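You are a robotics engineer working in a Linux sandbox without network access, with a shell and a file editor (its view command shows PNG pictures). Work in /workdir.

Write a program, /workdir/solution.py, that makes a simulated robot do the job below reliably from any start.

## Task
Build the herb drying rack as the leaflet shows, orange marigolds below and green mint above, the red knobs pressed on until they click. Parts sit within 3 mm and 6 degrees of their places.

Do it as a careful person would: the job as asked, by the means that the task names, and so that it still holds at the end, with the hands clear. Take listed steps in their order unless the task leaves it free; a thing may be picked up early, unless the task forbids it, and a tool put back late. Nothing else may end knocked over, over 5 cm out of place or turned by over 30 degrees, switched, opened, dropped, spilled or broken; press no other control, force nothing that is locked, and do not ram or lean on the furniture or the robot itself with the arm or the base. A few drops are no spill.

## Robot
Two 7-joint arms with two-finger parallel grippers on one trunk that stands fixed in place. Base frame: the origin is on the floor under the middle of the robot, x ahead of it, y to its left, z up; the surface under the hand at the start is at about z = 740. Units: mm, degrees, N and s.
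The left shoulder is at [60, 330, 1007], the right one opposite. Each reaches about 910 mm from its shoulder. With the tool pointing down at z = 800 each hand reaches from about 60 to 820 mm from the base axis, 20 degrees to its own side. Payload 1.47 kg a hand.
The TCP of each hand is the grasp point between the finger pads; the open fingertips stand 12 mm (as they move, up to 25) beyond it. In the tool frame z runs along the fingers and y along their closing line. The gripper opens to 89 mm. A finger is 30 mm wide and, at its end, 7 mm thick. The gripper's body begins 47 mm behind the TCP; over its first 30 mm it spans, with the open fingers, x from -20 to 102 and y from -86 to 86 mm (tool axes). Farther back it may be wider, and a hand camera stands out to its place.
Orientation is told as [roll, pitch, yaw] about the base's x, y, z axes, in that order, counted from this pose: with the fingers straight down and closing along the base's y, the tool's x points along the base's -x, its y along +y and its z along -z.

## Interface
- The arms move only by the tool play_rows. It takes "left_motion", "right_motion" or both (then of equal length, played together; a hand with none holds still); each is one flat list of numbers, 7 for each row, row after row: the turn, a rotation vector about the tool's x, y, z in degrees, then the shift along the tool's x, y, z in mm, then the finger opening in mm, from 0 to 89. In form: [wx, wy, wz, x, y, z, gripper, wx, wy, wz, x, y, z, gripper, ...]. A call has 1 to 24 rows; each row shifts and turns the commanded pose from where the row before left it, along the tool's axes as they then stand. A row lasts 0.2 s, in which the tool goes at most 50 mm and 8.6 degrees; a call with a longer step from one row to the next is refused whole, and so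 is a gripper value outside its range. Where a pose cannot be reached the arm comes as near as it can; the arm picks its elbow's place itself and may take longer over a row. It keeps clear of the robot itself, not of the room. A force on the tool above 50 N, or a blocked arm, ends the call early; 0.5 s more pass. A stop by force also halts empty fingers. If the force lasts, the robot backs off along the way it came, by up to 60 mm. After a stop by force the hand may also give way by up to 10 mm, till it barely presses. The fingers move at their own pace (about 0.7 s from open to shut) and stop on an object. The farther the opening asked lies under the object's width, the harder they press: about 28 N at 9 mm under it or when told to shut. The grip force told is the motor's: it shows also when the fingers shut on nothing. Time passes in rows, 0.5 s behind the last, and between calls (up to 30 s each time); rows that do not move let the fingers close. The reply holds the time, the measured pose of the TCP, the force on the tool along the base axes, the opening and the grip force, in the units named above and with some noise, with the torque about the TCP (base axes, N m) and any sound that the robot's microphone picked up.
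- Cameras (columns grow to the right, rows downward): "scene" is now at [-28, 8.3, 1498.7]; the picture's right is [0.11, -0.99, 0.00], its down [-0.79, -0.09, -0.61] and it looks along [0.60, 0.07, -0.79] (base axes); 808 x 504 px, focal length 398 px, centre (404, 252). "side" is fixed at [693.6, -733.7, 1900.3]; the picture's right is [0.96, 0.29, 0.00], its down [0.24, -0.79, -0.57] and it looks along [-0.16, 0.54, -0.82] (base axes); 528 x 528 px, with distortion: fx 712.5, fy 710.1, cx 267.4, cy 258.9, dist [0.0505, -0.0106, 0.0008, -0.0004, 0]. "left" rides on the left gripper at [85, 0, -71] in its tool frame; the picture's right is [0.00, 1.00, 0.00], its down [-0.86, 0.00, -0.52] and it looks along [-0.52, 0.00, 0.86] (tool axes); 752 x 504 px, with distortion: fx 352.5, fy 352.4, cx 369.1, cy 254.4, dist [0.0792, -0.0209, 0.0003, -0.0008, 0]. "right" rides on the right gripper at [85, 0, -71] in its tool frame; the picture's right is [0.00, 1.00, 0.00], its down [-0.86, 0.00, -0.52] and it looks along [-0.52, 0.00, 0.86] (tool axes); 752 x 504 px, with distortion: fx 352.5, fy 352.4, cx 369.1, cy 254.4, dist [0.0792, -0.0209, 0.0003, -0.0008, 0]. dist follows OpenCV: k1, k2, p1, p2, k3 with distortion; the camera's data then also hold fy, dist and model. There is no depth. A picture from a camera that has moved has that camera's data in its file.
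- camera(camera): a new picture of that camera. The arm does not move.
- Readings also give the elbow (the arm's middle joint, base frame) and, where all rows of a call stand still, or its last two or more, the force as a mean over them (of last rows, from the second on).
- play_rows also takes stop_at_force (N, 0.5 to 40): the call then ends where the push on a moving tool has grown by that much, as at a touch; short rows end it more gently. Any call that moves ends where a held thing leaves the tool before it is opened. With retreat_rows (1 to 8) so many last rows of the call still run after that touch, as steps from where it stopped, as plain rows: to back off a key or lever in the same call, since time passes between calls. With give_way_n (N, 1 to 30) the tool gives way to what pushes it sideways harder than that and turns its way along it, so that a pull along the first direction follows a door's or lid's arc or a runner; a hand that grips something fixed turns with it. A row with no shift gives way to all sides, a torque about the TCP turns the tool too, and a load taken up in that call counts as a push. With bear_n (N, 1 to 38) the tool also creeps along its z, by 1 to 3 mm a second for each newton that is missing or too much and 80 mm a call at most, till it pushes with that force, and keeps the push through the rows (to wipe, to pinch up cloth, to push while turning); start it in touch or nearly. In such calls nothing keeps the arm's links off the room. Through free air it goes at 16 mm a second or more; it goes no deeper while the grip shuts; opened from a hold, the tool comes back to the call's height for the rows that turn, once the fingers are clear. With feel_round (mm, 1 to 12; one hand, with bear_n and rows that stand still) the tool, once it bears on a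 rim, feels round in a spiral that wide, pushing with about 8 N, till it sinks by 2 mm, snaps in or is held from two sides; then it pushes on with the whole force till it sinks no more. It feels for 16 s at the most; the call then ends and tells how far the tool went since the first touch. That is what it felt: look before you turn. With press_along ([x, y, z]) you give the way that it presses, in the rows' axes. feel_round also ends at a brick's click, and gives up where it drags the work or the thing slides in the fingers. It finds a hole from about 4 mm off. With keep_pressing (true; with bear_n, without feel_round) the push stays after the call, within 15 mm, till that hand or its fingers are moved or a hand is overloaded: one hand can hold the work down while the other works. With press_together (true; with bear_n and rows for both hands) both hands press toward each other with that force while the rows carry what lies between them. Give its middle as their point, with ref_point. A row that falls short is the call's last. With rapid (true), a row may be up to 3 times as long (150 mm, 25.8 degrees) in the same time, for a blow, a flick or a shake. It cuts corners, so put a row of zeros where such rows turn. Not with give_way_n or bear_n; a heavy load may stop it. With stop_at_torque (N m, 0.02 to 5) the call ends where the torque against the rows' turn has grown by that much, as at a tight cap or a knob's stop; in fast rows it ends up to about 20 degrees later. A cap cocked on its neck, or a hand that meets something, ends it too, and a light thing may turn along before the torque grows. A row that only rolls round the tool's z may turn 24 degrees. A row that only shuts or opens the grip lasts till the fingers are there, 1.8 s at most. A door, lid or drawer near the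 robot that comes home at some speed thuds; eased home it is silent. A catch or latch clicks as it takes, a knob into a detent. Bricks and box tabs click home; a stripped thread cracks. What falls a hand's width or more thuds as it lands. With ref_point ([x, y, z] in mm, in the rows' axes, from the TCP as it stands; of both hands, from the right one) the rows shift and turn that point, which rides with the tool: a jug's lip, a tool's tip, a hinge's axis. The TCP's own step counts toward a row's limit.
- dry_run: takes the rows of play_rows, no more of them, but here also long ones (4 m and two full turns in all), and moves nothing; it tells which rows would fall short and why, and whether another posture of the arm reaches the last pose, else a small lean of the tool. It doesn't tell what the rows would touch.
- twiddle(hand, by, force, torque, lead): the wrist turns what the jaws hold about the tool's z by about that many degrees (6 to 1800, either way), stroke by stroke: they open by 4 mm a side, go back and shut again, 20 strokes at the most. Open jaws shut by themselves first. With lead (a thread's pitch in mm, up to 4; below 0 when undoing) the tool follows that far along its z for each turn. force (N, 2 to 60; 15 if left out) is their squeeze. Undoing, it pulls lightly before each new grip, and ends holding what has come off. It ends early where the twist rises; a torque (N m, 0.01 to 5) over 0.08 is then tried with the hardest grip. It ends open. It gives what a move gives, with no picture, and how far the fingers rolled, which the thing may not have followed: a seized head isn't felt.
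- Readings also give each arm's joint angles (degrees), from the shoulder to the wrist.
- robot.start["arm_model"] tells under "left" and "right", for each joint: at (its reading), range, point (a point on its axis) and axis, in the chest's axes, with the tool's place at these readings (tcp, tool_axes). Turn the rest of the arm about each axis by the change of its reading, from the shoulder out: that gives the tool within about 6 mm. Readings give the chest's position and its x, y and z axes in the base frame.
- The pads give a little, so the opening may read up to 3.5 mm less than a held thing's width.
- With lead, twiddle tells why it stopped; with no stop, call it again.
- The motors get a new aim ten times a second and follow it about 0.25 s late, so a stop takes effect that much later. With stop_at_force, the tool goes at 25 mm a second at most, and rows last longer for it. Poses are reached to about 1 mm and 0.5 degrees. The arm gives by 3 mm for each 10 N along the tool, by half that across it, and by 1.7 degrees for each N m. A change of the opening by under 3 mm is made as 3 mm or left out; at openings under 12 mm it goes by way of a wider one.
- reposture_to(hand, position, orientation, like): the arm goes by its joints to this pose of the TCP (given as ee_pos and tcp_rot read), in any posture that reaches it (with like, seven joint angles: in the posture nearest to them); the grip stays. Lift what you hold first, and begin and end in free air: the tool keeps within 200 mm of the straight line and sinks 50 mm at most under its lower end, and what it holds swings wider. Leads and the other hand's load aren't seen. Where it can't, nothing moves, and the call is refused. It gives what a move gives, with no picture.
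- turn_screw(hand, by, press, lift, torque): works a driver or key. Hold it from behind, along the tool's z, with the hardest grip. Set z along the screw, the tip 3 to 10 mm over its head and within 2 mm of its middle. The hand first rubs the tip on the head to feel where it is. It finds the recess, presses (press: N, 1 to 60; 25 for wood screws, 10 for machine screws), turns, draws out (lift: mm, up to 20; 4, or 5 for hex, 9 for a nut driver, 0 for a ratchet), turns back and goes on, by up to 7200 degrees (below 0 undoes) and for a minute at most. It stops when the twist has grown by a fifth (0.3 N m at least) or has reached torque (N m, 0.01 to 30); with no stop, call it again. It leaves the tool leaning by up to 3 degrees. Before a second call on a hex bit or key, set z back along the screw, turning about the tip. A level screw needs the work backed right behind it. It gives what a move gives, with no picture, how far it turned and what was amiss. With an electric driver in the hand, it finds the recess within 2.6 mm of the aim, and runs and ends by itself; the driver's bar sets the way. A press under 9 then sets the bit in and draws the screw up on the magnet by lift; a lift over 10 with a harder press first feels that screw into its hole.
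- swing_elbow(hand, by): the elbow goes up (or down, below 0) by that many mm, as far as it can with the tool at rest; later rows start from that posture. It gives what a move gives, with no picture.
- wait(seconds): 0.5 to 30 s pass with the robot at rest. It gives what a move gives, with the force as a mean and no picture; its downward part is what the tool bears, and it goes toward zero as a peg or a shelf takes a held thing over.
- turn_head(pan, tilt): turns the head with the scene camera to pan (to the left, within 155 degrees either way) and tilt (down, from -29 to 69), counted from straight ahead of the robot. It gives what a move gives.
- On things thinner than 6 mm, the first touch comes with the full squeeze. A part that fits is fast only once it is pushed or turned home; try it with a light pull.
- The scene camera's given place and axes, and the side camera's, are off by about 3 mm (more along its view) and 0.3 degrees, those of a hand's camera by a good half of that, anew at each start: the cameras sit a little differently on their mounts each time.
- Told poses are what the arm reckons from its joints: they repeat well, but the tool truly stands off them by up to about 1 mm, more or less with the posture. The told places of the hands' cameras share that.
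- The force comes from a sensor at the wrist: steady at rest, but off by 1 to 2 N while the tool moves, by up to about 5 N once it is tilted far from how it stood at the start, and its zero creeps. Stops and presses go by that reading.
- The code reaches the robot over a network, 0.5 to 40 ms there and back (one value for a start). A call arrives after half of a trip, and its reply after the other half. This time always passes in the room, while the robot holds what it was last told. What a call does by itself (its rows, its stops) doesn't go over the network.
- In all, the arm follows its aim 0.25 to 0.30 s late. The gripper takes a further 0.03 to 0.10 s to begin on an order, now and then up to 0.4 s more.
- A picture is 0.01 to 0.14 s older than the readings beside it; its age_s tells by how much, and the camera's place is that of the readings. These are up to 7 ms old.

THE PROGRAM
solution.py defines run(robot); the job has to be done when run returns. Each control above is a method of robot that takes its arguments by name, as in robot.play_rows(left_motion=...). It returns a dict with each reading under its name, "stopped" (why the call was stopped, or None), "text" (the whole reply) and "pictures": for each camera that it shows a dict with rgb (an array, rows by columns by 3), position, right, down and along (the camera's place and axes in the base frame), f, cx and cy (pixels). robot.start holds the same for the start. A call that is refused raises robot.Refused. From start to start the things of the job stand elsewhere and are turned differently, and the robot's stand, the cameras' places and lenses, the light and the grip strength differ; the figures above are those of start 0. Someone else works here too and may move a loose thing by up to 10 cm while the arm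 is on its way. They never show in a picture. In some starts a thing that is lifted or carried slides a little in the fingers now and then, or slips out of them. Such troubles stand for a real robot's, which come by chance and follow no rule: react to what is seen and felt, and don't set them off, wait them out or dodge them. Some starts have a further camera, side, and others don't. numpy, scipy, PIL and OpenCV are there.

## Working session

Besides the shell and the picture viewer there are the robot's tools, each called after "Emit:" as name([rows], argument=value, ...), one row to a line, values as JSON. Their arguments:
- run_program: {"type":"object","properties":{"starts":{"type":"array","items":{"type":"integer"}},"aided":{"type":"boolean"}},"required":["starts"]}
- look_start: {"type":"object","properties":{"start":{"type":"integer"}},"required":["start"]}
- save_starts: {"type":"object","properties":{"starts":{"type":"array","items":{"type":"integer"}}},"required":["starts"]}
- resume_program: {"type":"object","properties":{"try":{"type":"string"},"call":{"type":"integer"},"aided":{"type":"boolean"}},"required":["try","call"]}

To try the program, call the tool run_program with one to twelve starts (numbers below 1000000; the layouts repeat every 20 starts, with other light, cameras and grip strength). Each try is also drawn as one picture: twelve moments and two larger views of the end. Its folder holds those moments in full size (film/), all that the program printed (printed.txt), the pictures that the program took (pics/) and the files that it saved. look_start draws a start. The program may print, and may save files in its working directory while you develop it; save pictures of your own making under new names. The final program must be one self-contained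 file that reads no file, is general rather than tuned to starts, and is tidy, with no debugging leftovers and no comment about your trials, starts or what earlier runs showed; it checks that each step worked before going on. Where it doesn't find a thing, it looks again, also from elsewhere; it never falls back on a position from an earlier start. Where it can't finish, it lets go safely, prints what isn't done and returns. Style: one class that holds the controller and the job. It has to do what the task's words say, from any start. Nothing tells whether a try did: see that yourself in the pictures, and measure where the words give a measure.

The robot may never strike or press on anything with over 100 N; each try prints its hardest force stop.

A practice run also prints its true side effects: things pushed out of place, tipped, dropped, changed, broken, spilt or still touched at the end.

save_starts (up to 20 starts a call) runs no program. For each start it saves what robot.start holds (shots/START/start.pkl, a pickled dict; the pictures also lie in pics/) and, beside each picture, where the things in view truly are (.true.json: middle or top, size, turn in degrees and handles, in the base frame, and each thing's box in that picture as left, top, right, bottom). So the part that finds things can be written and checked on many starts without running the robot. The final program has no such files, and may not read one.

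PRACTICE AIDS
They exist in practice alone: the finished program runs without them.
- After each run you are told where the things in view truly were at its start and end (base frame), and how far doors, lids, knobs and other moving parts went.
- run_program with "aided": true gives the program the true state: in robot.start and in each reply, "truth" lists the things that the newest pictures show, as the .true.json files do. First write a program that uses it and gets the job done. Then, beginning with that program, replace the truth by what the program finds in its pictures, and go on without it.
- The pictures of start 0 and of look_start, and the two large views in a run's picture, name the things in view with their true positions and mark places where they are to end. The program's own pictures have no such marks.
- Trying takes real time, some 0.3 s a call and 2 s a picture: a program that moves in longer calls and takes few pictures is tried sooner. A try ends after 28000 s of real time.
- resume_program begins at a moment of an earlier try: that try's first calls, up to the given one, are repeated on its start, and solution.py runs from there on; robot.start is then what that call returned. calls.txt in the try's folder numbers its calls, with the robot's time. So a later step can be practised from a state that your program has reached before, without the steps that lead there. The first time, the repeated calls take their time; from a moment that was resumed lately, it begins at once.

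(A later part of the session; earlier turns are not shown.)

Emit:
run_program(starts=[0,1,2,3,5,6,10,18], aided=true)

```text
start 0: the program ran to its end; ended at 516 s after 317 calls; force stops 0; side effects: none; picture: runs/012_start0/film.png
truly, at the start (base frame, mm): drying rack base middle [609.0, 178.0, 758.0], turned 120.0 degrees; marigold screen middle [727.0, 424.0, 753.0], turned 161.0 degrees; mint screen middle [596.0, -170.0, 753.0], turned -77.0 degrees; short post middle [418.0, 125.0, 780.0], turned -42.0 degrees; long post middle [489.0, 419.0, 789.0], turned -121.0 degrees; short post middle [425.0, 202.0, 780.0], turned 36.0 degrees; long post middle [417.0, -114.0, 789.0], turned -104.0 degrees; short post middle [441.0, 300.0, 780.0], turned -68.0 degrees; long post middle [548.0, 418.0, 789.0], turned -113.0 degrees; short post middle [641.0, 7.0, 780.0], turned 88.0 degrees; long post middle [555.0, -347.0, 789.0], turned -56.0 degrees; post knob middle [427.0, -281.0, 754.0], turned 136.0 degrees; post knob middle [407.0, 79.0, 754.0], turned -176.0 degrees; post knob middle [350.0, 149.0, 754.0], turned 32.0 degrees; post knob middle [414.0, -25.0, 754.0], turned 168.0 degrees
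truly, at the end (base frame, mm): drying rack base middle [608.0, 178.0, 758.0], turned 119.0 degrees; marigold screen middle [608.0, 177.0, 825.0], turned 120.0 degrees; mint screen middle [609.0, 177.0, 911.0], turned -61.0 degrees; short post middle [601.0, 72.0, 803.0], turned -42.0 degrees; long post middle [515.0, 225.0, 877.0], turned -152.0 degrees; short post middle [514.0, 225.0, 802.0], turned 35.0 degrees; long post middle [702.0, 129.0, 877.0], turned -74.0 degrees; short post middle [615.0, 283.0, 803.0], turned -69.0 degrees; long post middle [616.0, 283.0, 877.0], turned -129.0 degrees; short post middle [702.0, 129.0, 802.0], turned 103.0 degrees; long post middle [601.0, 72.0, 877.0], turned -12.0 degrees; post knob middle [702.0, 129.0, 928.0], turned 166.0 degrees; post knob middle [616.0, 283.0, 928.0], turned -147.0 degrees; post knob middle [515.0, 226.0, 928.0], turned 47.0 degrees; post knob middle [601.0, 72.0, 928.0], turned -178.0 degrees; lavender basket middle [474.0, -725.0, 763.0], turned -90.0 degrees
ft {'bear_n': 7} [616.4, 283.7, 948.8] F [-0.8, 0.9, 6.5] w 23.6 None None
[431s r915 p77]   load True [0.88, 0.9] grip [-0.5 -0.5 35.2] axis[0.9 0.4] ERR[ 0.8  2.7 -2.4] tt0
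[431s r915 p77]   push_on True left -0.2 xy [1.1 0.9]
[434s r926 p78]   rack [0.86] [615.6 282.9 914. ] sl0.0 yaw119.7 ERR[-0.3  0.7  0. ] tt0 dyaw-0.3
[434s r926 p78] SEATED knob [0.86, 0.97, 0.95] False ERR[ 0.6  0.9 -2. ] tt0
[437s r933 p79]   rack [0.79] [615.6 282.4 914. ] sl0.0 yaw119.7 ERR[-0.2  0.3  0. ] tt0 dyaw-0.3
[440s r948 p79]   play left {'stop_at_force': 25} [618.2, 282.1, 966.5] F [-1.7, 1.0, 15.4] w 0.0 None snap
[445s r953 p79] PRESS knob 25 True left lean 0
[445s r959 p79] PLAN knob [ 426.6 -282.9  740. ] seat left cost 2.7 to [702.8 129.5 914. ] twist 146>133 lean 15>15 w24
[452s r966 p80]   measure knob True [1.0] [ 428.5 -281.7  740. ] sl0.0 yaw90.0 ERR[ 1.5 -0.7  0. ] tt0
[459s r976 p81]   measure knob True [1.0] [ 428.6 -280.1  740. ] sl0.0 yaw90.0 ERR[ 1.6  0.9 -0. ] tt0
[461s r980 p82]   measure knob True [0.98] [ 428.3 -280.   740. ] sl0.0 yaw90.0 ERR[ 1.3  1.  -0. ] tt0
[469s r995 p83]   load True [0.9, 0.87] grip [-5.5 -0.3 34.2] axis[15.3  0. ] ERR[ 0.6  1.9 -2.2] tt0
[469s r996 p83]   rack [0.78] [703.4 130.3 914. ] sl0.0 yaw119.7 ERR[0.3 1.  0. ] tt0 dyaw-0.3
[472s r1012 p83]   play left {'bear_n': 7} [701.6, 133.9, 947.6] F [-1.5, 0.4, 7.1] w 23.6 None None
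[475s r1015 p84]   load True [0.83, 0.84] grip [-5.2 -0.5 33.9] axis[14.6  0.1] ERR[ 0.1  1.7 -2.4] tt1
[475s r1015 p84]   push_on True left -0.8 xy [0.4 0.4]
[479s r1027 p85]   rack [0.76] [703.3 130.  914. ] sl0.0 yaw119.7 ERR[0.4 0.7 0. ] tt0 dyaw-0.3
[479s r1027 p85] SEATED knob [0.76, 0.94, 0.95] False ERR[ 0.3  1.  -2. ] tt0
[482s r1034 p86]   rack [0.74] [703.3 130.2 914. ] sl0.0 yaw119.7 ERR[0.3 0.9 0. ] tt0 dyaw-0.3
[486s r1050 p86]   play left {'stop_at_force': 25} [711.2, 125.0, 970.8] F [-1.4, 0.4, 14.0] w 0.0 None None
[491s r1055 p86] PRESS knob 25 False left lean 16
[492s r1060 p87]   rack [0.72] [703.5 130.4 914. ] sl0.0 yaw119.6 ERR[0.6 1.2 0. ] tt0 dyaw-0.4
[495s r1076 p87]   play left {'stop_at_force': 32} [713.2, 122.9, 969.4] F [-1.0, 0.5, 15.4] w 0.0 None None
[501s r1081 p87] PRESS knob 32 False left lean 8
[504s r1088 p88]   rack [0.78] [703.5 130.4 914. ] sl0.0 yaw119.6 ERR[0.7 1.4 0. ] tt0 dyaw-0.4
[507s r1107 p88]   play left {'stop_at_force': 39} [713.4, 130.1, 969.7] F [-1.7, 0.4, 15.9] w 0.0 None snap
[513s r1111 p88] PRESS knob 39 True left lean 16
The rack is built.

start 1: the program ran to its end; ended at 546 s after 328 calls; force stops 0; side effects: none; picture: runs/012_start1/film.png
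truly, at the start (base frame, mm): drying rack base middle [553.0, 117.0, 758.0], turned 16.0 degrees; marigold screen middle [637.0, 385.0, 753.0], turned -95.0 degrees; mint screen middle [585.0, -214.0, 753.0], turned -71.0 degrees; short post middle [423.0, 536.0, 780.0], turned 35.0 degrees; long post middle [440.0, 391.0, 789.0], turned -85.0 degrees; short post middle [337.0, 68.0, 780.0], turned -49.0 degrees; long post middle [403.0, -89.0, 789.0], turned -65.0 degrees; short post middle [399.0, 77.0, 780.0], turned 175.0 degrees; long post middle [483.0, 464.0, 789.0], turned -124.0 degrees; short post middle [650.0, -16.0, 780.0], turned -140.0 degrees; long post middle [367.0, -255.0, 789.0], turned -87.0 degrees; post knob middle [363.0, 425.0, 754.0], turned 11.0 degrees; post knob middle [494.0, 329.0, 754.0], turned 152.0 degrees; post knob middle [399.0, 199.0, 754.0], turned 99.0 degrees; post knob middle [286.0, 65.0, 754.0], turned 140.0 degrees; leaflet middle [820.0, 48.0, 873.0], turned -91.0 degrees
truly, at the end (base frame, mm): drying rack base middle [553.0, 117.0, 758.0], turned 16.0 degrees; marigold screen middle [553.0, 117.0, 825.0], turned -164.0 degrees; mint screen middle [554.0, 117.0, 911.0], turned 16.0 degrees; short post middle [621.0, 197.0, 802.0], turned -10.0 degrees; long post middle [453.0, 148.0, 877.0], turned -112.0 degrees; short post middle [452.0, 148.0, 802.0], turned -31.0 degrees; long post middle [485.0, 36.0, 877.0], turned -49.0 degrees; short post middle [485.0, 36.0, 802.0], turned 177.0 degrees; long post middle [622.0, 197.0, 877.0], turned -154.0 degrees; short post middle [654.0, 86.0, 802.0], turned -139.0 degrees; long post middle [654.0, 86.0, 877.0], turned -41.0 degrees; post knob middle [622.0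, 197.0, 928.0], turned -19.0 degrees; post knob middle [654.0, 86.0, 928.0], turned 134.0 degrees; post knob middle [453.0, 148.0, 928.0], turned 102.0 degrees; post knob middle [485.0, 37.0, 928.0], turned 160.0 degrees; lavender basket middle [424.0, -725.0, 763.0], turned -90.0 degrees
] F [0.0, -0.1, 0.5] w 23.5 stopped in row 14 (left hand): the force on the tool changed by as much as was asked; the  None
[463s r964 p81]   measure knob True [0.98] [493.4 331.4 736.4] sl0.4 yaw90.1 ERR[ 0.5  3.4 -3.6] tt0
[465s r967 p81] missing ['knob'] []
[467s r971 p82] look_at [654.8 292.9] left [ 634.4  258.2 1060. ]
[467s r973 p82] found knob [622.1 197.7 914. ] sl0.0 yaw16.4 ERR[ 1.1  0.7 -2. ] tt0
[470s r979 p83]   rack [0.82] [621.8 197.2 914. ] sl0.0 yaw16.3 ERR[ 0.5 -0.2  0. ] tt0 dyaw0.3
[473s r997 p83]   play left {'stop_at_force': 25} [624.3, 196.2, 967.1] F [-1.1, 0.1, 16.4] w 0.0 None None
[478s r1001 p83] PRESS knob 25 False left lean 0
[479s r1006 p84]   rack [0.8] [621.7 196.8 914. ] sl0.0 yaw16.2 ERR[ 0.5 -0.5  0. ] tt0 dyaw0.2
[482s r1025 p84]   play left {'stop_at_force': 32} [624.7, 196.1, 966.3] F [-2.0, 0.3, 18.3] w 0.0 None snap
[488s r1029 p84] PRESS knob 32 True left lean 0
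[488s r1033 p84] PLAN knob [493.4 331.4 736.4] seat left cost 2.2 to [654.2  85.4 914. ] twist 135>129 lean 0>0 w24
[493s r1039 p85]   measure knob True [0.8] [492.2 330.1 736.4] sl0.4 yaw135.1 ERR[-0.7  2.1 -3.6] tt0
[500s r1050 p86]   measure knob True [0.96] [491.1 330.7 736.4] sl0.4 yaw135.1 ERR[-1.8  2.7 -3.6] tt0
[502s r1054 p87]   measure knob True [0.88] [490.6 330.9 736.4] sl0.4 yaw135.1 ERR[-2.3  2.9 -3.6] tt0
[509s r1068 p88]   load True [0.87, 0.87] grip [ 0.1 -0.6 31.8] axis[0.7 0. ] ERR[ 0.2  2.8 -1.6] tt0
[509s r1070 p88]   rack [0.79] [654.2  87.4 914. ] sl0.0 yaw16.3 ERR[-0.5  1.4  0. ] tt0 dyaw0.3
[513s r1086 p88]   play left {'bear_n': 7} [654.9, 87.1, 945.2] F [-1.0, 0.7, 7.4] w 23.5 None None
[516s r1088 p89]   load True [0.88, 0.88] grip [ 0.6 -0.6 31.5] axis[ 0.7 -0. ] ERR[-0.2  2.4 -2.3] tt1
[516s r1088 p89]   push_on True left -0.6 xy [ 1.4 -0.6]
[519s r1099 p90]   rack [0.79] [654.6  87.1 914. ] sl0.0 yaw16.3 ERR[-0.1  1.   0. ] tt0 dyaw0.3
[519s r1099 p90] SEATED knob [0.79, 0.88, 0.79] False ERR[ 0.6  1.1 -2. ] tt0
[523s r1107 p91]   rack [0.75] [654.6  86.5 914. ] sl0.0 yaw16.5 ERR[-0.3  0.2  0. ] tt0 dyaw0.5
[526s r1123 p91]   play left {'stop_at_force': 25} [656.2, 85.9, 967.3] F [-1.2, 0.1, 13.8] w 0.0 None None
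[532s r1127 p91] PRESS knob 25 False left lean 0
[533s r1133 p92]   rack [0.78] [654.9  87.1 914. ] sl0.0 yaw16.5 ERR[0.  0.7 0. ] tt0 dyaw0.5
[536s r1150 p92]   play left {'stop_at_force': 32} [657.2, 86.2, 966.2] F [-0.9, 0.5, 16.5] w 0.0 None snap
[542s r1155 p92] PRESS knob 32 True left lean 0
The rack is built.

start 2: the program ran to its end; ended at 491 s after 300 calls; force stops 0; side effects: none; picture: runs/012_start2/film.png
truly, at the start (base frame, mm): drying rack base middle [488.0, 72.0, 758.0], turned 176.0 degrees; marigold screen middle [616.0, 492.0, 753.0], turned 11.0 degrees; mint screen middle [582.0, -279.0, 753.0], turned 27.0 degrees; short post middle [581.0, 234.0, 780.0], turned -56.0 degrees; long post middle [427.0, 471.0, 789.0], turned -78.0 degrees; short post middle [273.0, 52.0, 780.0], turned -95.0 degrees; long post middle [529.0, -67.0, 789.0], turned -77.0 degrees; short post middle [341.0, 293.0, 780.0], turned -15.0 degrees; long post middle [404.0, 394.0, 789.0], turned -63.0 degrees; short post middle [514.0, 235.0, 780.0], turned -79.0 degrees; long post middle [417.0, -125.0, 789.0], turned -104.0 degrees; post knob middle [413.0, 202.0, 754.0], turned -12.0 degrees; post knob middle [631.0, 220.0, 754.0], turned -81.0 degrees; post knob middle [360.0, -50.0, 754.0], turned -86.0 degrees; post knob middle [618.0, -43.0, 754.0], turned 41.0 degrees; leaflet middle [776.0, 148.0, 873.0], turned -86.0 degrees
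truly, at the end (base frame, mm): drying rack base middle [488.0, 72.0, 758.0], turned 176.0 degrees; marigold screen middle [489.0, 72.0, 825.0], turned -4.0 degrees; mint screen middle [489.0, 72.0, 911.0], turned -4.0 degrees; short post middle [580.0, 124.0, 802.0], turned -61.0 degrees; long post middle [580.0, 124.0, 877.0], turned -126.0 degrees; short post middle [397.0, 19.0, 802.0], turned -84.0 degrees; long post middle [573.0, 8.0, 877.0], turned -66.0 degrees; short post middle [404.0, 135.0, 802.0], turned -33.0 degrees; long post middle [405.0, 135.0, 877.0], turned -97.0 degrees; short post middle [573.0, 8.0, 802.0], turned -99.0 degrees; long post middle [397.0, 19.0, 877.0], turned -93.0 degrees; post knob middle [405.0, 135.0, 928.0], turned -1.0 degrees; post knob middle [580.0, 124.0, 928.0], turned -69.0 degrees; post knob middle [398.0, 19.0, 928.0], turned -69.0 degrees; post knob middle [573.0, 8.0, 928.0], turned 38.0 degrees; lavender basket middle [425.0, -675.0, 763.0], turned -90.0 degrees
24
[413s r897 p71]   measure knob True [0.89] [361.2 -50.6 740. ] sl0.0 yaw60.0 ERR[ 1.2 -0.6  0. ] tt0
[420s r908 p72]   measure knob True [1.0] [362.  -48.1 740. ] sl0.0 yaw60.0 ERR[2.  1.9 0. ] tt0
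[422s r913 p73]   measure knob True [0.95] [362.3 -47.9 740. ] sl0.0 yaw60.0 ERR[2.3 2.1 0. ] tt0
[427s r924 p74]   load True [0.86, 0.87] grip [-0.1 -0.4 33.2] axis[0.4 0.1] ERR[ 2.   1.5 -0.4] tt0
[427s r926 p74]   rack [0.84] [398.4  19.8 914. ] sl0.0 yaw176.1 ERR[ 1.1 -0.3  0. ] tt0 dyaw0.1
[430s r943 p74]   play left {'bear_n': 7} [399.2, 19.5, 948.0] F [-0.8, 0.8, 7.4] w 23.7 None None
[433s r946 p75]   load True [0.86, 0.91] grip [ 0.   0.  33.1] axis[0.5 0.2] ERR[ 1.   2.3 -1.1] tt0
[433s r946 p75]   push_on True left 0.8 xy [ 1.1 -0.5]
[436s r959 p76]   rack [0.84] [398.4  19.6 914. ] sl0.0 yaw176.2 ERR[ 1.1 -0.4  0. ] tt0 dyaw0.2
[436s r959 p76] SEATED knob [0.84, 0.87, 0.88] False ERR[ 1.4  0.6 -2. ] tt0
[440s r969 p77]   rack [0.79] [398.6  19.1 914. ] sl0.0 yaw176.2 ERR[ 1.3 -0.8  0. ] tt0 dyaw0.2
[443s r987 p77]   play left {'stop_at_force': 25} [400.5, 16.6, 967.4] F [-2.5, 1.0, 22.2] w 0.0 None snap
[449s r993 p77] PRESS knob 25 True left lean 0
[449s r1001 p77] PLAN knob [630.6 220.7 740. ] seat left cost 1.4 to [581.9 123.2 914. ] twist 41>63 lean 0>0 w24
[455s r1007 p78]   measure knob True [0.87] [632.9 219.8 740. ] sl0.0 yaw30.0 ERR[ 1.9 -0.2 -0. ] tt0
[462s r1018 p79]   measure knob True [0.93] [634.1 221.3 740. ] sl0.0 yaw30.0 ERR[3.1 1.3 0. ] tt0
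[464s r1023 p80]   measure knob True [0.88] [634.1 221.5 740. ] sl0.0 yaw30.0 ERR[3.1 1.5 0. ] tt0
[468s r1033 p81]   load True [0.93, 0.93] grip [-0.6  0.4 33.5] axis[1.2 0.2] ERR[ 2.   1.7 -0.6] tt0
[468s r1033 p81]   rack [0.87] [581.  123.7 914. ] sl0.0 yaw176.4 ERR[ 0.5 -0.6  0. ] tt0 dyaw0.4
[471s r1049 p81]   play left {'bear_n': 7} [582.6, 123.4, 948.4] F [-0.3, 1.0, 7.6] w 23.7 None None
[473s r1051 p82]   load True [0.85, 0.87] grip [-1.   0.1 33.6] axis[1.1 0.3] ERR[ 2.8  1.8 -1.2] tt1
[473s r1051 p82]   push_on True left 0.9 xy [ 1.2 -0. ]
[476s r1061 p83]   rack [0.79] [580.7 123.4 914. ] sl0.0 yaw176.3 ERR[ 0.1 -0.8  0. ] tt0 dyaw0.3
[476s r1062 p83] SEATED knob [0.79, 0.88, 0.94] False ERR[ 0.7 -0.6 -2. ] tt0
[480s r1069 p84]   rack [0.82] [581.2 124.1 914. ] sl0.0 yaw176.4 ERR[ 0.7 -0.2  0. ] tt0 dyaw0.4
[482s r1087 p84]   play left {'stop_at_force': 25} [583.9, 122.7, 967.6] F [-1.5, 0.7, 18.1] w 0.0 None snap
[488s r1093 p84] PRESS knob 25 True left lean 0
The rack is built.

start 3: the program ran to its end; ended at 568 s after 343 calls; force stops 0; side effects: none; picture: runs/012_start3/film.png
truly, at the start (base frame, mm): drying rack base middle [520.0, 112.0, 758.0], turned -95.0 degrees; marigold screen middle [551.0, 470.0, 753.0], turned 79.0 degrees; mint screen middle [545.0, -269.0, 753.0], turned 180.0 degrees; short post middle [277.0, 406.0, 780.0], turned -6.0 degrees; long post middle [413.0, 436.0, 789.0], turned -96.0 degrees; short post middle [318.0, -101.0, 780.0], turned -148.0 degrees; long post middle [446.0, -28.0, 789.0], turned -71.0 degrees; short post middle [641.0, 230.0, 780.0], turned -36.0 degrees; long post middle [358.0, 493.0, 789.0], turned -60.0 degrees; short post middle [344.0, 218.0, 780.0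], turned -119.0 degrees; long post middle [298.0, -169.0, 789.0], turned -97.0 degrees; post knob middle [395.0, -35.0, 754.0], turned -150.0 degrees; post knob middle [409.0, 267.0, 754.0], turned 155.0 degrees; post knob middle [340.0, 7.0, 754.0], turned -115.0 degrees; post knob middle [278.0, 204.0, 754.0], turned -180.0 degrees; leaflet middle [796.0, 26.0, 873.0], turned -88.0 degrees
truly, at the end (base frame, mm): drying rack base middle [520.0, 112.0, 758.0], turned -95.0 degrees; marigold screen middle [520.0, 111.0, 825.0], turned 86.0 degrees; mint screen middle [520.0, 112.0, 911.0], turned 85.0 degrees; short post middle [469.0, 204.0, 802.0], turned -41.0 degrees; long post middle [585.0, 195.0, 877.0], turned -131.0 degrees; short post middle [455.0, 29.0, 802.0], turned -123.0 degrees; long post middle [571.0, 20.0, 877.0], turned -76.0 degrees; short post middle [585.0, 195.0, 802.0], turned -41.0 degrees; long post middle [469.0, 204.0, 877.0], turned -110.0 degrees; short post middle [571.0, 20.0, 802.0], turned -153.0 degrees; long post middle [456.0, 29.0, 877.0], turned 163.0 degrees; post knob middle [571.0, 20.0, 928.0], turned -153.0 degrees; post knob middle [469.0, 204.0, 928.0], turned 152.0 degrees; post knob middle [585.0, 195.0, 928.0], turned -73.0 degrees; post knob middle [455.0, 29.0, 928.0], turned 161.0 degrees; lavender basket middle [425.0, -675.0, 763.0], turned -90.0 degrees
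R[-1.   1.3  0. ] tt0
[496s r1023 p83]   load True [0.87, 0.87] grip [-0.1  1.1 34.9] axis[1.5 0. ] ERR[-0.7  2.  -2. ] tt0
[496s r1023 p83]   rack [0.93] [468.4 204.1 914. ] sl0.0 yaw85.5 ERR[-0.6 -0.1  0. ] tt0 dyaw-0.5
[498s r1037 p83]   play left {'bear_n': 7} [470.3, 204.8, 948.3] F [-0.9, 1.7, 6.7] w 23.6 None None
[501s r1039 p84]   load True [0.89, 0.89] grip [-0.3  1.  34.8] axis[1.2 0.1] ERR[-0.7  2.4 -2.5] tt1
[501s r1039 p84]   push_on True left -0.5 xy [ 0.7 -0. ]
[504s r1049 p85]   rack [0.94] [468.5 204.2 914. ] sl0.0 yaw85.5 ERR[-0.5 -0.   0. ] tt0 dyaw-0.5
[504s r1049 p85] SEATED knob [0.94, 0.89, 0.88] False ERR[-0.5  0.2 -2. ] tt0
[507s r1056 p86]   rack [0.78] [468.9 204.  914. ] sl0.0 yaw85.4 ERR[-0.3 -0.4  0. ] tt0 dyaw-0.6
[510s r1073 p86]   play left {'stop_at_force': 25} [471.8, 203.3, 966.6] F [-3.5, 1.8, 19.4] w 0.0 None snap
[515s r1077 p86] PRESS knob 25 True left lean 0
[515s r1088 p86] PLAN knob [340.9   7.  740. ] seat left cost 0.7 to [584.6 194.7 914. ] twist 79>85 lean 0>0 w24
[522s r1094 p87]   measure knob True [0.87] [339.7   6.5 740. ] sl0.0 yaw30.0 ERR[-0.3 -0.5 -0. ] tt0
[527s r1102 p88]   measure knob True [0.89] [340.6   7.8 740. ] sl0.0 yaw30.0 ERR[ 0.6  0.8 -0. ] tt0
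[530s r1107 p89]   measure knob True [0.81] [340.8   8.  740. ] sl0.0 yaw30.0 ERR[ 0.8  1.  -0. ] tt0
[537s r1121 p90]   load True [0.85, 0.85] grip [-1.6  0.9 35.8] axis[ 1.2 -0.1] ERR[-0.1  2.1 -2.7] tt0
[537s r1122 p90]   rack [0.83] [584.3 195.3 914. ] sl0.0 yaw85.6 ERR[-0.3  0.   0. ] tt0 dyaw-0.4
[540s r1137 p90]   play left {'bear_n': 7} [585.8, 194.5, 949.1] F [-0.1, 1.3, 7.1] w 23.6 None None
[542s r1139 p91]   load True [0.93, 0.94] grip [-1.2  0.8 35.7] axis[ 0.7 -0.1] ERR[-0.5  2.4 -2.7] tt1
[542s r1139 p91]   push_on True left -0.7 xy [1.  0.2]
[545s r1149 p92]   rack [0.74] [584.1 195.1 914. ] sl0.0 yaw85.5 ERR[-0.6 -0.1  0. ] tt0 dyaw-0.5
[545s r1149 p92] SEATED knob [0.74, 0.95, 0.94] False ERR[-0.9  1.1 -2. ] tt0
[548s r1156 p93]   rack [0.78] [584.1 195.1 914. ] sl0.0 yaw85.5 ERR[-0.6 -0.1  0. ] tt0 dyaw-0.5
[551s r1174 p93]   play left {'stop_at_force': 25} [586.0, 194.9, 967.3] F [-1.2, 0.8, 16.1] w 0.0 None None
[556s r1179 p93] PRESS knob 25 False left lean 0
[557s r1184 p94]   rack [0.76] [584.2 194.9 914. ] sl0.0 yaw85.4 ERR[-0.6 -0.2  0. ] tt0 dyaw0.4
[560s r1205 p94]   play left {'stop_at_force': 32} [587.3, 194.1, 966.3] F [-1.4, 0.9, 18.9] w 0.0 None snap
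[566s r1210 p94] PRESS knob 32 True left lean 0
The rack is built.

start 5: the program ran to its end; ended at 492 s after 296 calls; force stops 0; side effects: none; picture: runs/012_start5/film.png
truly, at the start (base frame, mm): drying rack base middle [567.0, 183.0, 758.0], turned -74.0 degrees; marigold screen middle [549.0, 472.0, 753.0], turned -99.0 degrees; mint screen middle [623.0, -203.0, 753.0], turned -164.0 degrees; short post middle [408.0, 75.0, 780.0], turned -155.0 degrees; long post middle [381.0, 467.0, 789.0], turned -66.0 degrees; short post middle [336.0, -21.0, 780.0], turned 56.0 degrees; long post middle [416.0, -172.0, 789.0], turned -71.0 degrees; short post middle [325.0, 364.0, 780.0], turned 28.0 degrees; long post middle [379.0, 544.0, 789.0], turned -78.0 degrees; short post middle [414.0, -84.0, 780.0], turned -173.0 degrees; long post middle [456.0, -276.0, 789.0], turned -89.0 degrees; post knob middle [288.0, 98.0, 754.0], turned 173.0 degrees; post knob middle [406.0, 363.0, 754.0], turned -103.0 degrees; post knob middle [435.0, 187.0, 754.0], turned 1.0 degrees; post knob middle [332.0, 264.0, 754.0], turned -89.0 degrees; leaflet middle [825.0, 225.0, 873.0], turned -88.0 degrees
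truly, at the end (base frame, mm): drying rack base middle [567.0, 183.0, 758.0], turned -74.0 degrees; marigold screen middle [567.0, 183.0, 825.0], turned -74.0 degrees; mint screen middle [567.0, 183.0, 911.0], turned -74.0 degrees; short post middle [487.0, 251.0, 802.0], turned -124.0 degrees; long post middle [487.0, 251.0, 877.0], turned -93.0 degrees; short post middle [536.0, 82.0, 802.0], turned 42.0 degrees; long post middle [647.0, 114.0, 877.0], turned -40.0 degrees; short post middle [598.0, 283.0, 802.0], turned 14.0 degrees; long post middle [598.0, 283.0, 877.0], turned -122.0 degrees; short post middle [647.0, 114.0, 802.0], turned -143.0 degrees; long post middle [536.0, 82.0, 877.0], turned -57.0 degrees; post knob middle [487.0, 251.0, 928.0], turned -149.0 degrees; post knob middle [598.0, 283.0, 928.0], turned -115.0 degrees; post knob middle [648.0, 114.0, 928.0], turned 2.0 degrees; post knob middle [536.0, 82.0, 928.0], turned -117.0 degrees; lavender basket middle [424.0, -675.0, 763.0], turned -90.0 degrees
17 lean 0>0 w24
[406s r842 p70]   measure knob True [0.93] [288.1  98.1 740. ] sl0.0 yaw75.0 ERR[0.1 0.1 0. ] tt0
[412s r850 p71]   measure knob True [0.96] [288.4  99.7 740. ] sl0.0 yaw75.0 ERR[0.4 1.7 0. ] tt0
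[414s r854 p72]   measure knob True [0.89] [288.2  99.4 740. ] sl0.0 yaw75.0 ERR[0.2 1.4 0. ] tt0
[420s r866 p73]   load True [0.85, 0.84] grip [-0.4  0.8 35.3] axis[1.4 0. ] ERR[-0.8  1.5 -2.1] tt0
[420s r867 p73]   rack [0.89] [486.9 250.2 914. ] sl0.0 yaw106.3 ERR[-0.7 -1.1  0. ] tt0 dyaw0.3
[422s r883 p73]   play left {'bear_n': 7} [488.7, 251.0, 948.9] F [-1.3, 1.1, 7.3] w 23.5 None None
[425s r884 p74]   load True [0.91, 0.93] grip [-0.2  0.8 35.4] axis[-0.2  0. ] ERR[-1.   1.4 -2.5] tt2
[425s r884 p74]   push_on True left -0.4 xy [1.1 0.2]
[428s r896 p75]   rack [0.83] [486.4 250.5 914. ] sl0.0 yaw106.2 ERR[-0.4 -0.8  0. ] tt0 dyaw0.2
[428s r896 p75] SEATED knob [0.83, 1.0, 1.0] False ERR[-0.6 -0.5 -2. ] tt0
[431s r902 p76]   rack [0.8] [486.4 250.5 914. ] sl0.0 yaw106.1 ERR[-0.4 -0.9  0. ] tt0 dyaw0.1
[434s r920 p76]   play left {'stop_at_force': 25} [489.5, 249.5, 966.6] F [-2.9, 1.5, 20.3] w 0.0 None snap
[440s r926 p76] PRESS knob 25 True left lean 0
[447s r941 p76] PLAN knob [331.  265.7 740. ] seat right cost 0.9 to [535.4  81.4 914. ] twist 294>290 lean 0>0 w24
[453s r950 p77]   measure knob True [0.8] [332.5 265.  740. ] sl0.0 yaw-0.0 ERR[0.5 1.  0. ] tt0
[458s r959 p78]   measure knob True [0.93] [333.9 265.2 740. ] sl0.0 yaw-0.0 ERR[1.9 1.2 0. ] tt0
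[460s r963 p79]   measure knob True [0.94] [334.4 265.3 740. ] sl0.0 yaw-0.0 ERR[2.4 1.3 0. ] tt0
[466s r975 p80]   load True [0.84, 0.79] grip [-0.5 -0.  32.7] axis[2.  0.2] ERR[ 1.6 -0.8 -0.2] tt0
[466s r976 p80]   rack [0.8] [536.7  81.6 914. ] sl0.0 yaw106.6 ERR[ 0.  -0.5  0. ] tt0 dyaw0.6
[470s r994 p80]   play right {'bear_n': 7} [538.0, 81.3, 947.5] F [0.0, -0.9, 7.0] w 23.5 None None
[472s r996 p81]   load True [0.85, 0.86] grip [-1.3 -0.1 34. ] axis[1.6 0.3] ERR[ 2.3 -0.7 -1.5] tt2
[472s r996 p81]   push_on True left 0.8 xy [0.8 0.1]
[476s r1007 p82]   rack [0.79] [537.   81.5 914. ] sl0.0 yaw106.7 ERR[ 0.3 -0.6  0. ] tt0 dyaw0.7
[476s r1007 p82] SEATED knob [0.79, 0.95, 0.94] False ERR[ 1.  -0.5 -2. ] tt0
[479s r1015 p83]   rack [0.75] [537.1  81.7 914. ] sl0.0 yaw106.6 ERR[ 0.5 -0.4  0. ] tt0 dyaw0.6
[482s r1033 p83]   play right {'stop_at_force': 25} [538.1, 83.6, 967.1] F [-1.3, -1.5, 16.6] w 0.0 None snap
[487s r1037 p83] PRESS knob 25 True right lean 0
The rack is built.

start 6: the program ran to its end; ended at 528 s after 326 calls; force stops 0; side effects: none; picture: runs/012_start6/film.png
truly, at the start (base frame, mm): drying rack base middle [620.0, 140.0, 758.0], turned -90.0 degrees; marigold screen middle [826.0, 460.0, 753.0], turned -174.0 degrees; mint screen middle [699.0, -167.0, 753.0], turned 92.0 degrees; short post middle [453.0, 310.0, 780.0], turned 139.0 degrees; long post middle [628.0, 405.0, 789.0], turned -62.0 degrees; short post middle [429.0, -56.0, 780.0], turned -97.0 degrees; long post middle [391.0, -102.0, 789.0], turned -58.0 degrees; short post middle [497.0, 139.0, 780.0], turned 134.0 degrees; long post middle [504.0, 465.0, 789.0], turned -106.0 degrees; short post middle [560.0, -67.0, 780.0], turned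 -3.0 degrees; long post middle [530.0, -208.0, 789.0], turned -86.0 degrees; post knob middle [466.0, 76.0, 754.0], turned 76.0 degrees; post knob middle [681.0, -17.0, 754.0], turned 175.0 degrees; post knob middle [622.0, 328.0, 754.0], turned -15.0 degrees; post knob middle [420.0, -155.0, 754.0], turned 54.0 degrees
truly, at the end (base frame, mm): drying rack base middle [619.0, 140.0, 758.0], turned -90.0 degrees; marigold screen middle [620.0, 139.0, 825.0], turned -90.0 degrees; mint screen middle [620.0, 139.0, 911.0], turned 90.0 degrees; short post middle [562.0, 228.0, 802.0], turned 125.0 degrees; long post middle [678.0, 228.0, 877.0], turned -78.0 degrees; short post middle [561.0, 52.0, 802.0], turned -82.0 degrees; long post middle [678.0, 52.0, 877.0], turned -29.0 degrees; short post middle [678.0, 227.0, 802.0], turned 149.0 degrees; long post middle [562.0, 228.0, 877.0], turned -136.0 degrees; short post middle [677.0, 52.0, 802.0], turned 13.0 degrees; long post middle [562.0, 52.0, 877.0], turned -71.0 degrees; post knob middle [562.0, 228.0, 928.0], turned 90.0 degrees; post knob middle [677.0, 52.0, 928.0], turned 160.0 degrees; post knob middle [678.0, 228.0, 928.0], turned -28.0 degrees; post knob middle [562.0, 52.0, 928.0], turned 86.0 degrees; lavender basket middle [524.0, -675.0, 763.0], turned -90.0 degrees
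679.1 226.8 914. ] sl0.0 yaw89.8 ERR[ 0.9 -1.1  0. ] tt0 dyaw-0.2
[428s r912 p78] SEATED knob [0.84, 0.97, 0.97] False ERR[ 1.1 -0.2 -2. ] tt0
[431s r920 p79]   rack [0.77] [679.2 226.9 914. ] sl0.0 yaw89.9 ERR[ 1.1 -1.1  0. ] tt0 dyaw-0.1
[434s r937 p79]   play left {'stop_at_force': 25} [680.7, 226.4, 967.2] F [-0.8, 0.9, 14.5] w 0.0 None None
[439s r941 p79] PRESS knob 25 False left lean 0
[440s r946 p80]   rack [0.75] [679.  226.8 914. ] sl0.0 yaw89.9 ERR[ 0.9 -1.1  0. ] tt0 dyaw-0.1
[444s r968 p80]   play left {'stop_at_force': 32} [681.3, 226.9, 966.1] F [-1.7, 0.6, 18.0] w 0.0 None snap
[450s r973 p80] PRESS knob 32 True left lean 0
[456s r985 p80] PLAN knob [684.9 -17.5 740. ] seat right cost 4.1 to [678.8  50.8 914. ] twist 200>178 lean 15>15 w24
[461s r994 p81]   measure knob True [0.71] [680.7 -19.5 740. ] sl0.0 yaw-135.0 ERR[-0.3 -2.5  0. ] tt0
[466s r1002 p82]   measure knob True [0.84] [680.6 -19.9 740. ] sl0.0 yaw-135.0 ERR[-0.4 -2.9  0. ] tt0
[469s r1008 p83]   measure knob True [0.94] [680.8 -19.9 740. ] sl0.0 yaw-135.0 ERR[-0.2 -2.9  0. ] tt0
[474s r1018 p84]   load True [0.97, 0.95] grip [-6.   0.9 34.2] axis[15.7  0. ] ERR[-1.  -3.1 -2.7] tt0
[474s r1019 p84]   rack [0.84] [677.2  50.9 914. ] sl0.0 yaw89.8 ERR[-0.6 -0.9  0. ] tt0 dyaw-0.2
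[476s r1036 p84]   play right {'bear_n': 7} [674.0, 50.1, 947.5] F [0.1, -0.5, 6.1] w 23.7 None None
[479s r1038 p85]   load True [0.9, 0.9] grip [-5.4  1.3 34.2] axis[15.   0.1] ERR[-0.7 -3.1 -2.8] tt1
[479s r1038 p85]   push_on True left -1.0 xy [0.5 0.2]
[483s r1050 p86]   rack [0.83] [678.2  49.  914. ] sl0.0 yaw89.8 ERR[ 0.5 -1.7  0. ] tt0 dyaw-0.2
[483s r1051 p86] SEATED knob [0.83, 0.92, 0.92] False ERR[ 1.2 -3.  -2. ] tt0
[486s r1058 p87]   rack [0.75] [677.3  49.9 914. ] sl0.0 yaw89.8 ERR[-0.5 -0.9  0. ] tt0 dyaw-0.2
[489s r1074 p87]   play right {'stop_at_force': 25} [682.4, 51.9, 971.8] F [0.4, -0.2, 13.0] w 0.0 None None
[496s r1081 p87] PRESS knob 25 False right lean 24
[505s r1100 p88]   rack [0.72] [678.6  50.4 914. ] sl0.0 yaw89.8 ERR[ 0.9 -1.4  0. ] tt0 dyaw-0.2
[509s r1119 p88]   play left {'stop_at_force': 32} [685.3, 39.7, 968.5] F [-1.1, 0.4, 14.9] w 0.0 None None
[514s r1123 p88] PRESS knob 32 False left lean 8
[515s r1128 p89]   rack [0.72] [678.2  50.1 914. ] sl0.0 yaw89.9 ERR[ 0.4 -0.8  0. ] tt0 dyaw-0.1
[519s r1150 p89]   play left {'stop_at_force': 39} [684.2, 42.4, 969.4] F [-1.5, 1.4, 18.0] w 0.0 None snap
[525s r1154 p89] PRESS knob 39 True left lean 16
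The rack is built.

start 10: the program ran to its end; ended at 521 s after 305 calls; force stops 0; side effects: none; picture: runs/012_start10/film.png
truly, at the start (base frame, mm): drying rack base middle [545.0, 155.0, 758.0], turned -84.0 degrees; marigold screen middle [625.0, 520.0, 753.0], turned 49.0 degrees; mint screen middle [605.0, -75.0, 753.0], turned 89.0 degrees; short post middle [363.0, 193.0, 780.0], turned 11.0 degrees; long post middle [510.0, 347.0, 789.0], turned -57.0 degrees; short post middle [394.0, 8.0, 780.0], turned -170.0 degrees; long post middle [437.0, -31.0, 789.0], turned -108.0 degrees; short post middle [297.0, 431.0, 780.0], turned -159.0 degrees; long post middle [294.0, 474.0, 789.0], turned -70.0 degrees; short post middle [361.0, -234.0, 780.0], turned -17.0 degrees; long post middle [404.0, -219.0, 789.0], turned -106.0 degrees; post knob middle [323.0, 197.0, 754.0], turned 94.0 degrees; post knob middle [480.0, 14.0, 754.0], turned 175.0 degrees; post knob middle [285.0, 129.0, 754.0], turned 83.0 degrees; post knob middle [377.0, 250.0, 754.0], turned 146.0 degrees; leaflet middle [802.0, 154.0, 873.0], turned -88.0 degrees
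truly, at the end (base frame, mm): drying rack base middle [544.0, 155.0, 758.0], turned -85.0 degrees; marigold screen middle [544.0, 155.0, 825.0], turned 95.0 degrees; mint screen middle [545.0, 155.0, 911.0], turned 95.0 degrees; short post middle [478.0, 237.0, 802.0], turned 16.0 degrees; long post middle [594.0, 248.0, 877.0], turned -67.0 degrees; short post middle [495.0, 62.0, 802.0], turned -179.0 degrees; long post middle [495.0, 62.0, 877.0], turned -102.0 degrees; short post middle [593.0, 248.0, 802.0], turned 176.0 degrees; long post middle [478.0, 237.0, 877.0], turned -110.0 degrees; short post middle [610.0, 73.0, 802.0], turned 18.0 degrees; long post middle [610.0, 73.0, 877.0], turned -71.0 degrees; post knob middle [478.0, 237.0, 928.0], turned 115.0 degrees; post knob middle [610.0, 73.0, 928.0], turned -177.0 degrees; post knob middle [495.0, 62.0, 928.0], turned 58.0 degrees; post knob middle [593.0, 248.0, 928.0], turned 150.0 degrees; lavender basket middle [425.0, -675.0, 763.0], turned -90.0 degrees
 ] tt0
[447s r885 p74]   measure knob True [0.96] [286.6 127.9 740. ] sl0.0 yaw0.0 ERR[ 1.6 -1.1 -0. ] tt0
[449s r889 p75]   measure knob True [0.93] [286.7 128.2 740. ] sl0.0 yaw-0.0 ERR[ 1.7 -0.8 -0. ] tt0
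[455s r900 p76]   load True [0.96, 0.96] grip [-0.5  0.  35. ] axis[1.4 0.1] ERR[ 1.9 -1.2 -2.6] tt0
[455s r900 p76]   rack [0.89] [495.1  60.9 914. ] sl0.0 yaw96.0 ERR[-0.4 -0.6  0. ] tt0 dyaw0.0
[457s r915 p76]   play right {'bear_n': 7} [496.5, 60.6, 947.9] F [0.1, -0.9, 6.6] w 23.7 None None
[460s r918 p77]   load True [0.94, 0.96] grip [-0.5  0.2 34.5] axis[1.1 0.1] ERR[ 1.5 -1.  -1.6] tt1
[460s r918 p77]   push_on True left -1.1 xy [ 1.1 -0.1]
[463s r930 p78]   rack [0.86] [495.   60.9 914. ] sl0.0 yaw95.9 ERR[-0.3 -0.7  0. ] tt0 dyaw-0.1
[463s r930 p78] SEATED knob [0.86, 0.97, 0.95] False ERR[ 0.  -1.1 -2. ] tt0
[466s r938 p79]   rack [0.76] [495.1  60.6 914. ] sl0.0 yaw96.1 ERR[-0.6 -0.8  0. ] tt0 dyaw0.1
[469s r956 p79]   play right {'stop_at_force': 25} [496.7, 62.1, 966.9] F [-1.1, -1.3, 16.2] w 0.0 None None
[473s r959 p79]   play right {} [493.5, 59.5, 984.0] F [0.2, -0.2, -0.4] w 0.0 None snap
[475s r961 p79] PRESS knob 25 True right lean 0
[483s r975 p79] PLAN knob [323.4 196.8 740. ] seat left cost 1.7 to [476.4 235.6 914. ] twist 57>64 lean 0>0 w24
[486s r981 p80]   measure knob True [0.84] [323.9 196.9 740. ] sl0.0 yaw30.0 ERR[ 0.9 -0.1  0. ] tt0
[490s r989 p81]   measure knob True [0.92] [325.2 197.4 740. ] sl0.0 yaw30.0 ERR[2.2 0.4 0. ] tt0
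[492s r993 p82]   measure knob True [0.83] [324.5 197.1 740. ] sl0.0 yaw30.0 ERR[1.5 0.1 0. ] tt0
[497s r1004 p83]   load True [0.88, 0.86] grip [-0.9 -0.7 34.6] axis[ 0.3 -0.2] ERR[ 2.   1.4 -2.3] tt0
[497s r1005 p83]   rack [0.78] [479.2 236.5 914. ] sl0.0 yaw95.2 ERR[ 1.  -0.8  0. ] tt0 dyaw-0.8
[500s r1022 p83]   play left {'bear_n': 7} [479.6, 236.8, 948.5] F [-0.6, 1.7, 6.7] w 23.7 None None
[503s r1024 p84]   load True [0.85, 0.85] grip [-1.  -0.1 34.5] axis[-0.4 -0.3] ERR[ 2.5  1.4 -1. ] tt0
[503s r1024 p84]   push_on True left -0.1 xy [1.5 0.3]
[506s r1035 p85]   rack [0.82] [479.2 237.2 914. ] sl0.0 yaw95.1 ERR[ 0.8 -0.2  0. ] tt0 dyaw-0.9
[506s r1035 p85] SEATED knob [0.82, 0.92, 0.94] False ERR[ 1.2  1.2 -2. ] tt0
[509s r1043 p86]   rack [0.73] [479.5 237.2 914. ] sl0.0 yaw95.1 ERR[ 1.1 -0.3  0. ] tt0 dyaw-0.9
[513s r1060 p86]   play left {'stop_at_force': 25} [482.6, 237.0, 966.8] F [-2.8, 1.1, 19.2] w 0.0 None snap
[518s r1065 p86] PRESS knob 25 True left lean 0
The rack is built.

start 18: the program ran to its end; ended at 572 s after 338 calls; force stops 0; side effects: none; picture: runs/012_start18/film.png
truly, at the start (base frame, mm): drying rack base middle [596.0, -12.0, 758.0], turned 177.0 degrees; marigold screen middle [654.0, 397.0, 753.0], turned 42.0 degrees; mint screen middle [587.0, -306.0, 753.0], turned -94.0 degrees; short post middle [387.0, 194.0, 780.0], turned 95.0 degrees; long post middle [355.0, 334.0, 789.0], turned -72.0 degrees; short post middle [386.0, -185.0, 780.0], turned -105.0 degrees; long post middle [467.0, -198.0, 789.0], turned -73.0 degrees; short post middle [523.0, 217.0, 780.0], turned -6.0 degrees; long post middle [421.0, 287.0, 789.0], turned -90.0 degrees; short post middle [486.0, -149.0, 780.0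], turned -119.0 degrees; long post middle [399.0, -248.0, 789.0], turned -60.0 degrees; post knob middle [643.0, 123.0, 754.0], turned -85.0 degrees; post knob middle [323.0, 211.0, 754.0], turned 169.0 degrees; post knob middle [386.0, -14.0, 754.0], turned -161.0 degrees; post knob middle [522.0, 141.0, 754.0], turned -78.0 degrees
truly, at the end (base frame, mm): drying rack base middle [596.0, -12.0, 758.0], turned 176.0 degrees; marigold screen middle [597.0, -12.0, 825.0], turned 177.0 degrees; mint screen middle [597.0, -12.0, 911.0], turned -4.0 degrees; short post middle [512.0, 51.0, 802.0], turned 84.0 degrees; long post middle [513.0, 51.0, 877.0], turned -105.0 degrees; short post middle [505.0, -64.0, 802.0], turned -94.0 degrees; long post middle [506.0, -64.0, 877.0], turned -62.0 degrees; short post middle [688.0, 41.0, 802.0], turned -9.0 degrees; long post middle [688.0, 41.0, 877.0], turned -78.0 degrees; short post middle [681.0, -75.0, 802.0], turned -124.0 degrees; long post middle [681.0, -75.0, 877.0], turned -47.0 degrees; post knob middle [688.0, 40.0, 928.0], turned -90.0 degrees; post knob middle [681.0, -75.0, 928.0], turned 120.0 degrees; post knob middle [505.0, -64.0, 928.0], turned -150.0 degrees; post knob middle [513.0, 51.0, 928.0], turned -80.0 degrees; lavender basket middle [475.0, -775.0, 763.0], turned -90.0 degrees
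{'stop_at_force': 25} [698.1, 36.2, 971.4] F [-1.0, 0.5, 13.6] w 0.0 None None
[477s r993 p81] PRESS knob 25 False left lean 16
[478s r998 p82]   rack [0.87] [689.1  40.1 914. ] sl0.0 yaw176.3 ERR[ 0.6 -0.1  0. ] tt0 dyaw0.3
[481s r1015 p82]   play left {'stop_at_force': 32} [695.6, 37.6, 971.7] F [-0.4, 0.5, 14.1] w 0.0 None None
[486s r1020 p82] PRESS knob 32 False left lean 24
[487s r1024 p83]   rack [0.85] [689.   40.1 914. ] sl0.0 yaw176.4 ERR[ 0.5 -0.3  0. ] tt0 dyaw-0.6
[490s r1043 p83]   play left {'stop_at_force': 39} [698.4, 37.0, 970.2] F [-1.1, 0.8, 15.9] w 0.0 None snap
[496s r1048 p83] PRESS knob 39 True left lean 16
[502s r1059 p83] PLAN knob [322.2 209.8 740. ] seat right cost 2.3 to [681.7 -75.7 914. ] twist 296>289 lean 0>0 w24
[507s r1067 p84]   measure knob True [0.91] [324.2 210.  740. ] sl0.0 yaw-0.0 ERR[ 1.2 -1.  -0. ] tt0
[511s r1073 p85]   measure knob True [0.94] [325.7 210.  740. ] sl0.0 yaw-0.0 ERR[ 2.7 -1.  -0. ] tt0
[513s r1078 p86]   measure knob True [0.98] [326.2 210.  740. ] sl0.0 yaw0.0 ERR[ 3.2 -1.  -0. ] tt0
[522s r1097 p87]   load True [0.85, 0.87] grip [-0.7 -0.3 35.7] axis[1.8 0.2] ERR[ 1.9 -2.9 -2.6] tt0
[522s r1098 p87]   rack [0.8] [682.  -76.2 914. ] sl0.0 yaw176.3 ERR[ 0.9 -0.6  0. ] tt0 dyaw-0.7
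[525s r1114 p87]   play right {'bear_n': 7} [683.4, -76.9, 948.6] F [-0.2, -1.7, 6.6] w 23.5 None None
[528s r1116 p88]   load True [0.94, 0.91] grip [-0.4 -0.1 35.8] axis[ 1.  -0.1] ERR[ 2.2 -2.5 -3.2] tt1
[528s r1116 p88]   push_on True left -1.1 xy [ 1.1 -0.6]
[531s r1127 p89]   rack [0.84] [681.9 -76.  914. ] sl0.0 yaw176.4 ERR[ 0.7 -0.6  0. ] tt0 dyaw-0.6
[531s r1127 p89] SEATED knob [0.84, 0.94, 0.95] False ERR[ 0.9 -2.  -2. ] tt0
[534s r1135 p90]   rack [0.83] [681.9 -76.3 914. ] sl0.0 yaw176.3 ERR[ 0.8 -0.8  0. ] tt0 dyaw-0.7
[537s r1153 p90]   play right {'stop_at_force': 25} [683.6, -75.8, 967.2] F [-1.4, -1.2, 14.9] w 0.0 None None
[544s r1159 p90] PRESS knob 25 False right lean 0
[547s r1168 p91]   rack [0.79] [681.4 -76.6 914. ] sl0.0 yaw176.4 ERR[ 0.2 -1.3  0. ] tt0 dyaw-0.6
[551s r1189 p91]   play right {'stop_at_force': 32} [682.2, -75.9, 967.0] F [-1.4, -1.4, 15.5] w 0.0 None None
[557s r1195 p91] PRESS knob 32 False right lean 0
[558s r1200 p92]   rack [0.77] [681.7 -77.  914. ] sl0.0 yaw176.4 ERR[ 0.5 -1.5  0. ] tt0 dyaw-0.6
[562s r1221 p92]   play right {'stop_at_force': 39} [691.6, -69.6, 968.0] F [-1.5, -1.2, 16.4] w 0.0 None snap
[568s r1226 p92] PRESS knob 39 True right lean 8
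The rack is built.
```

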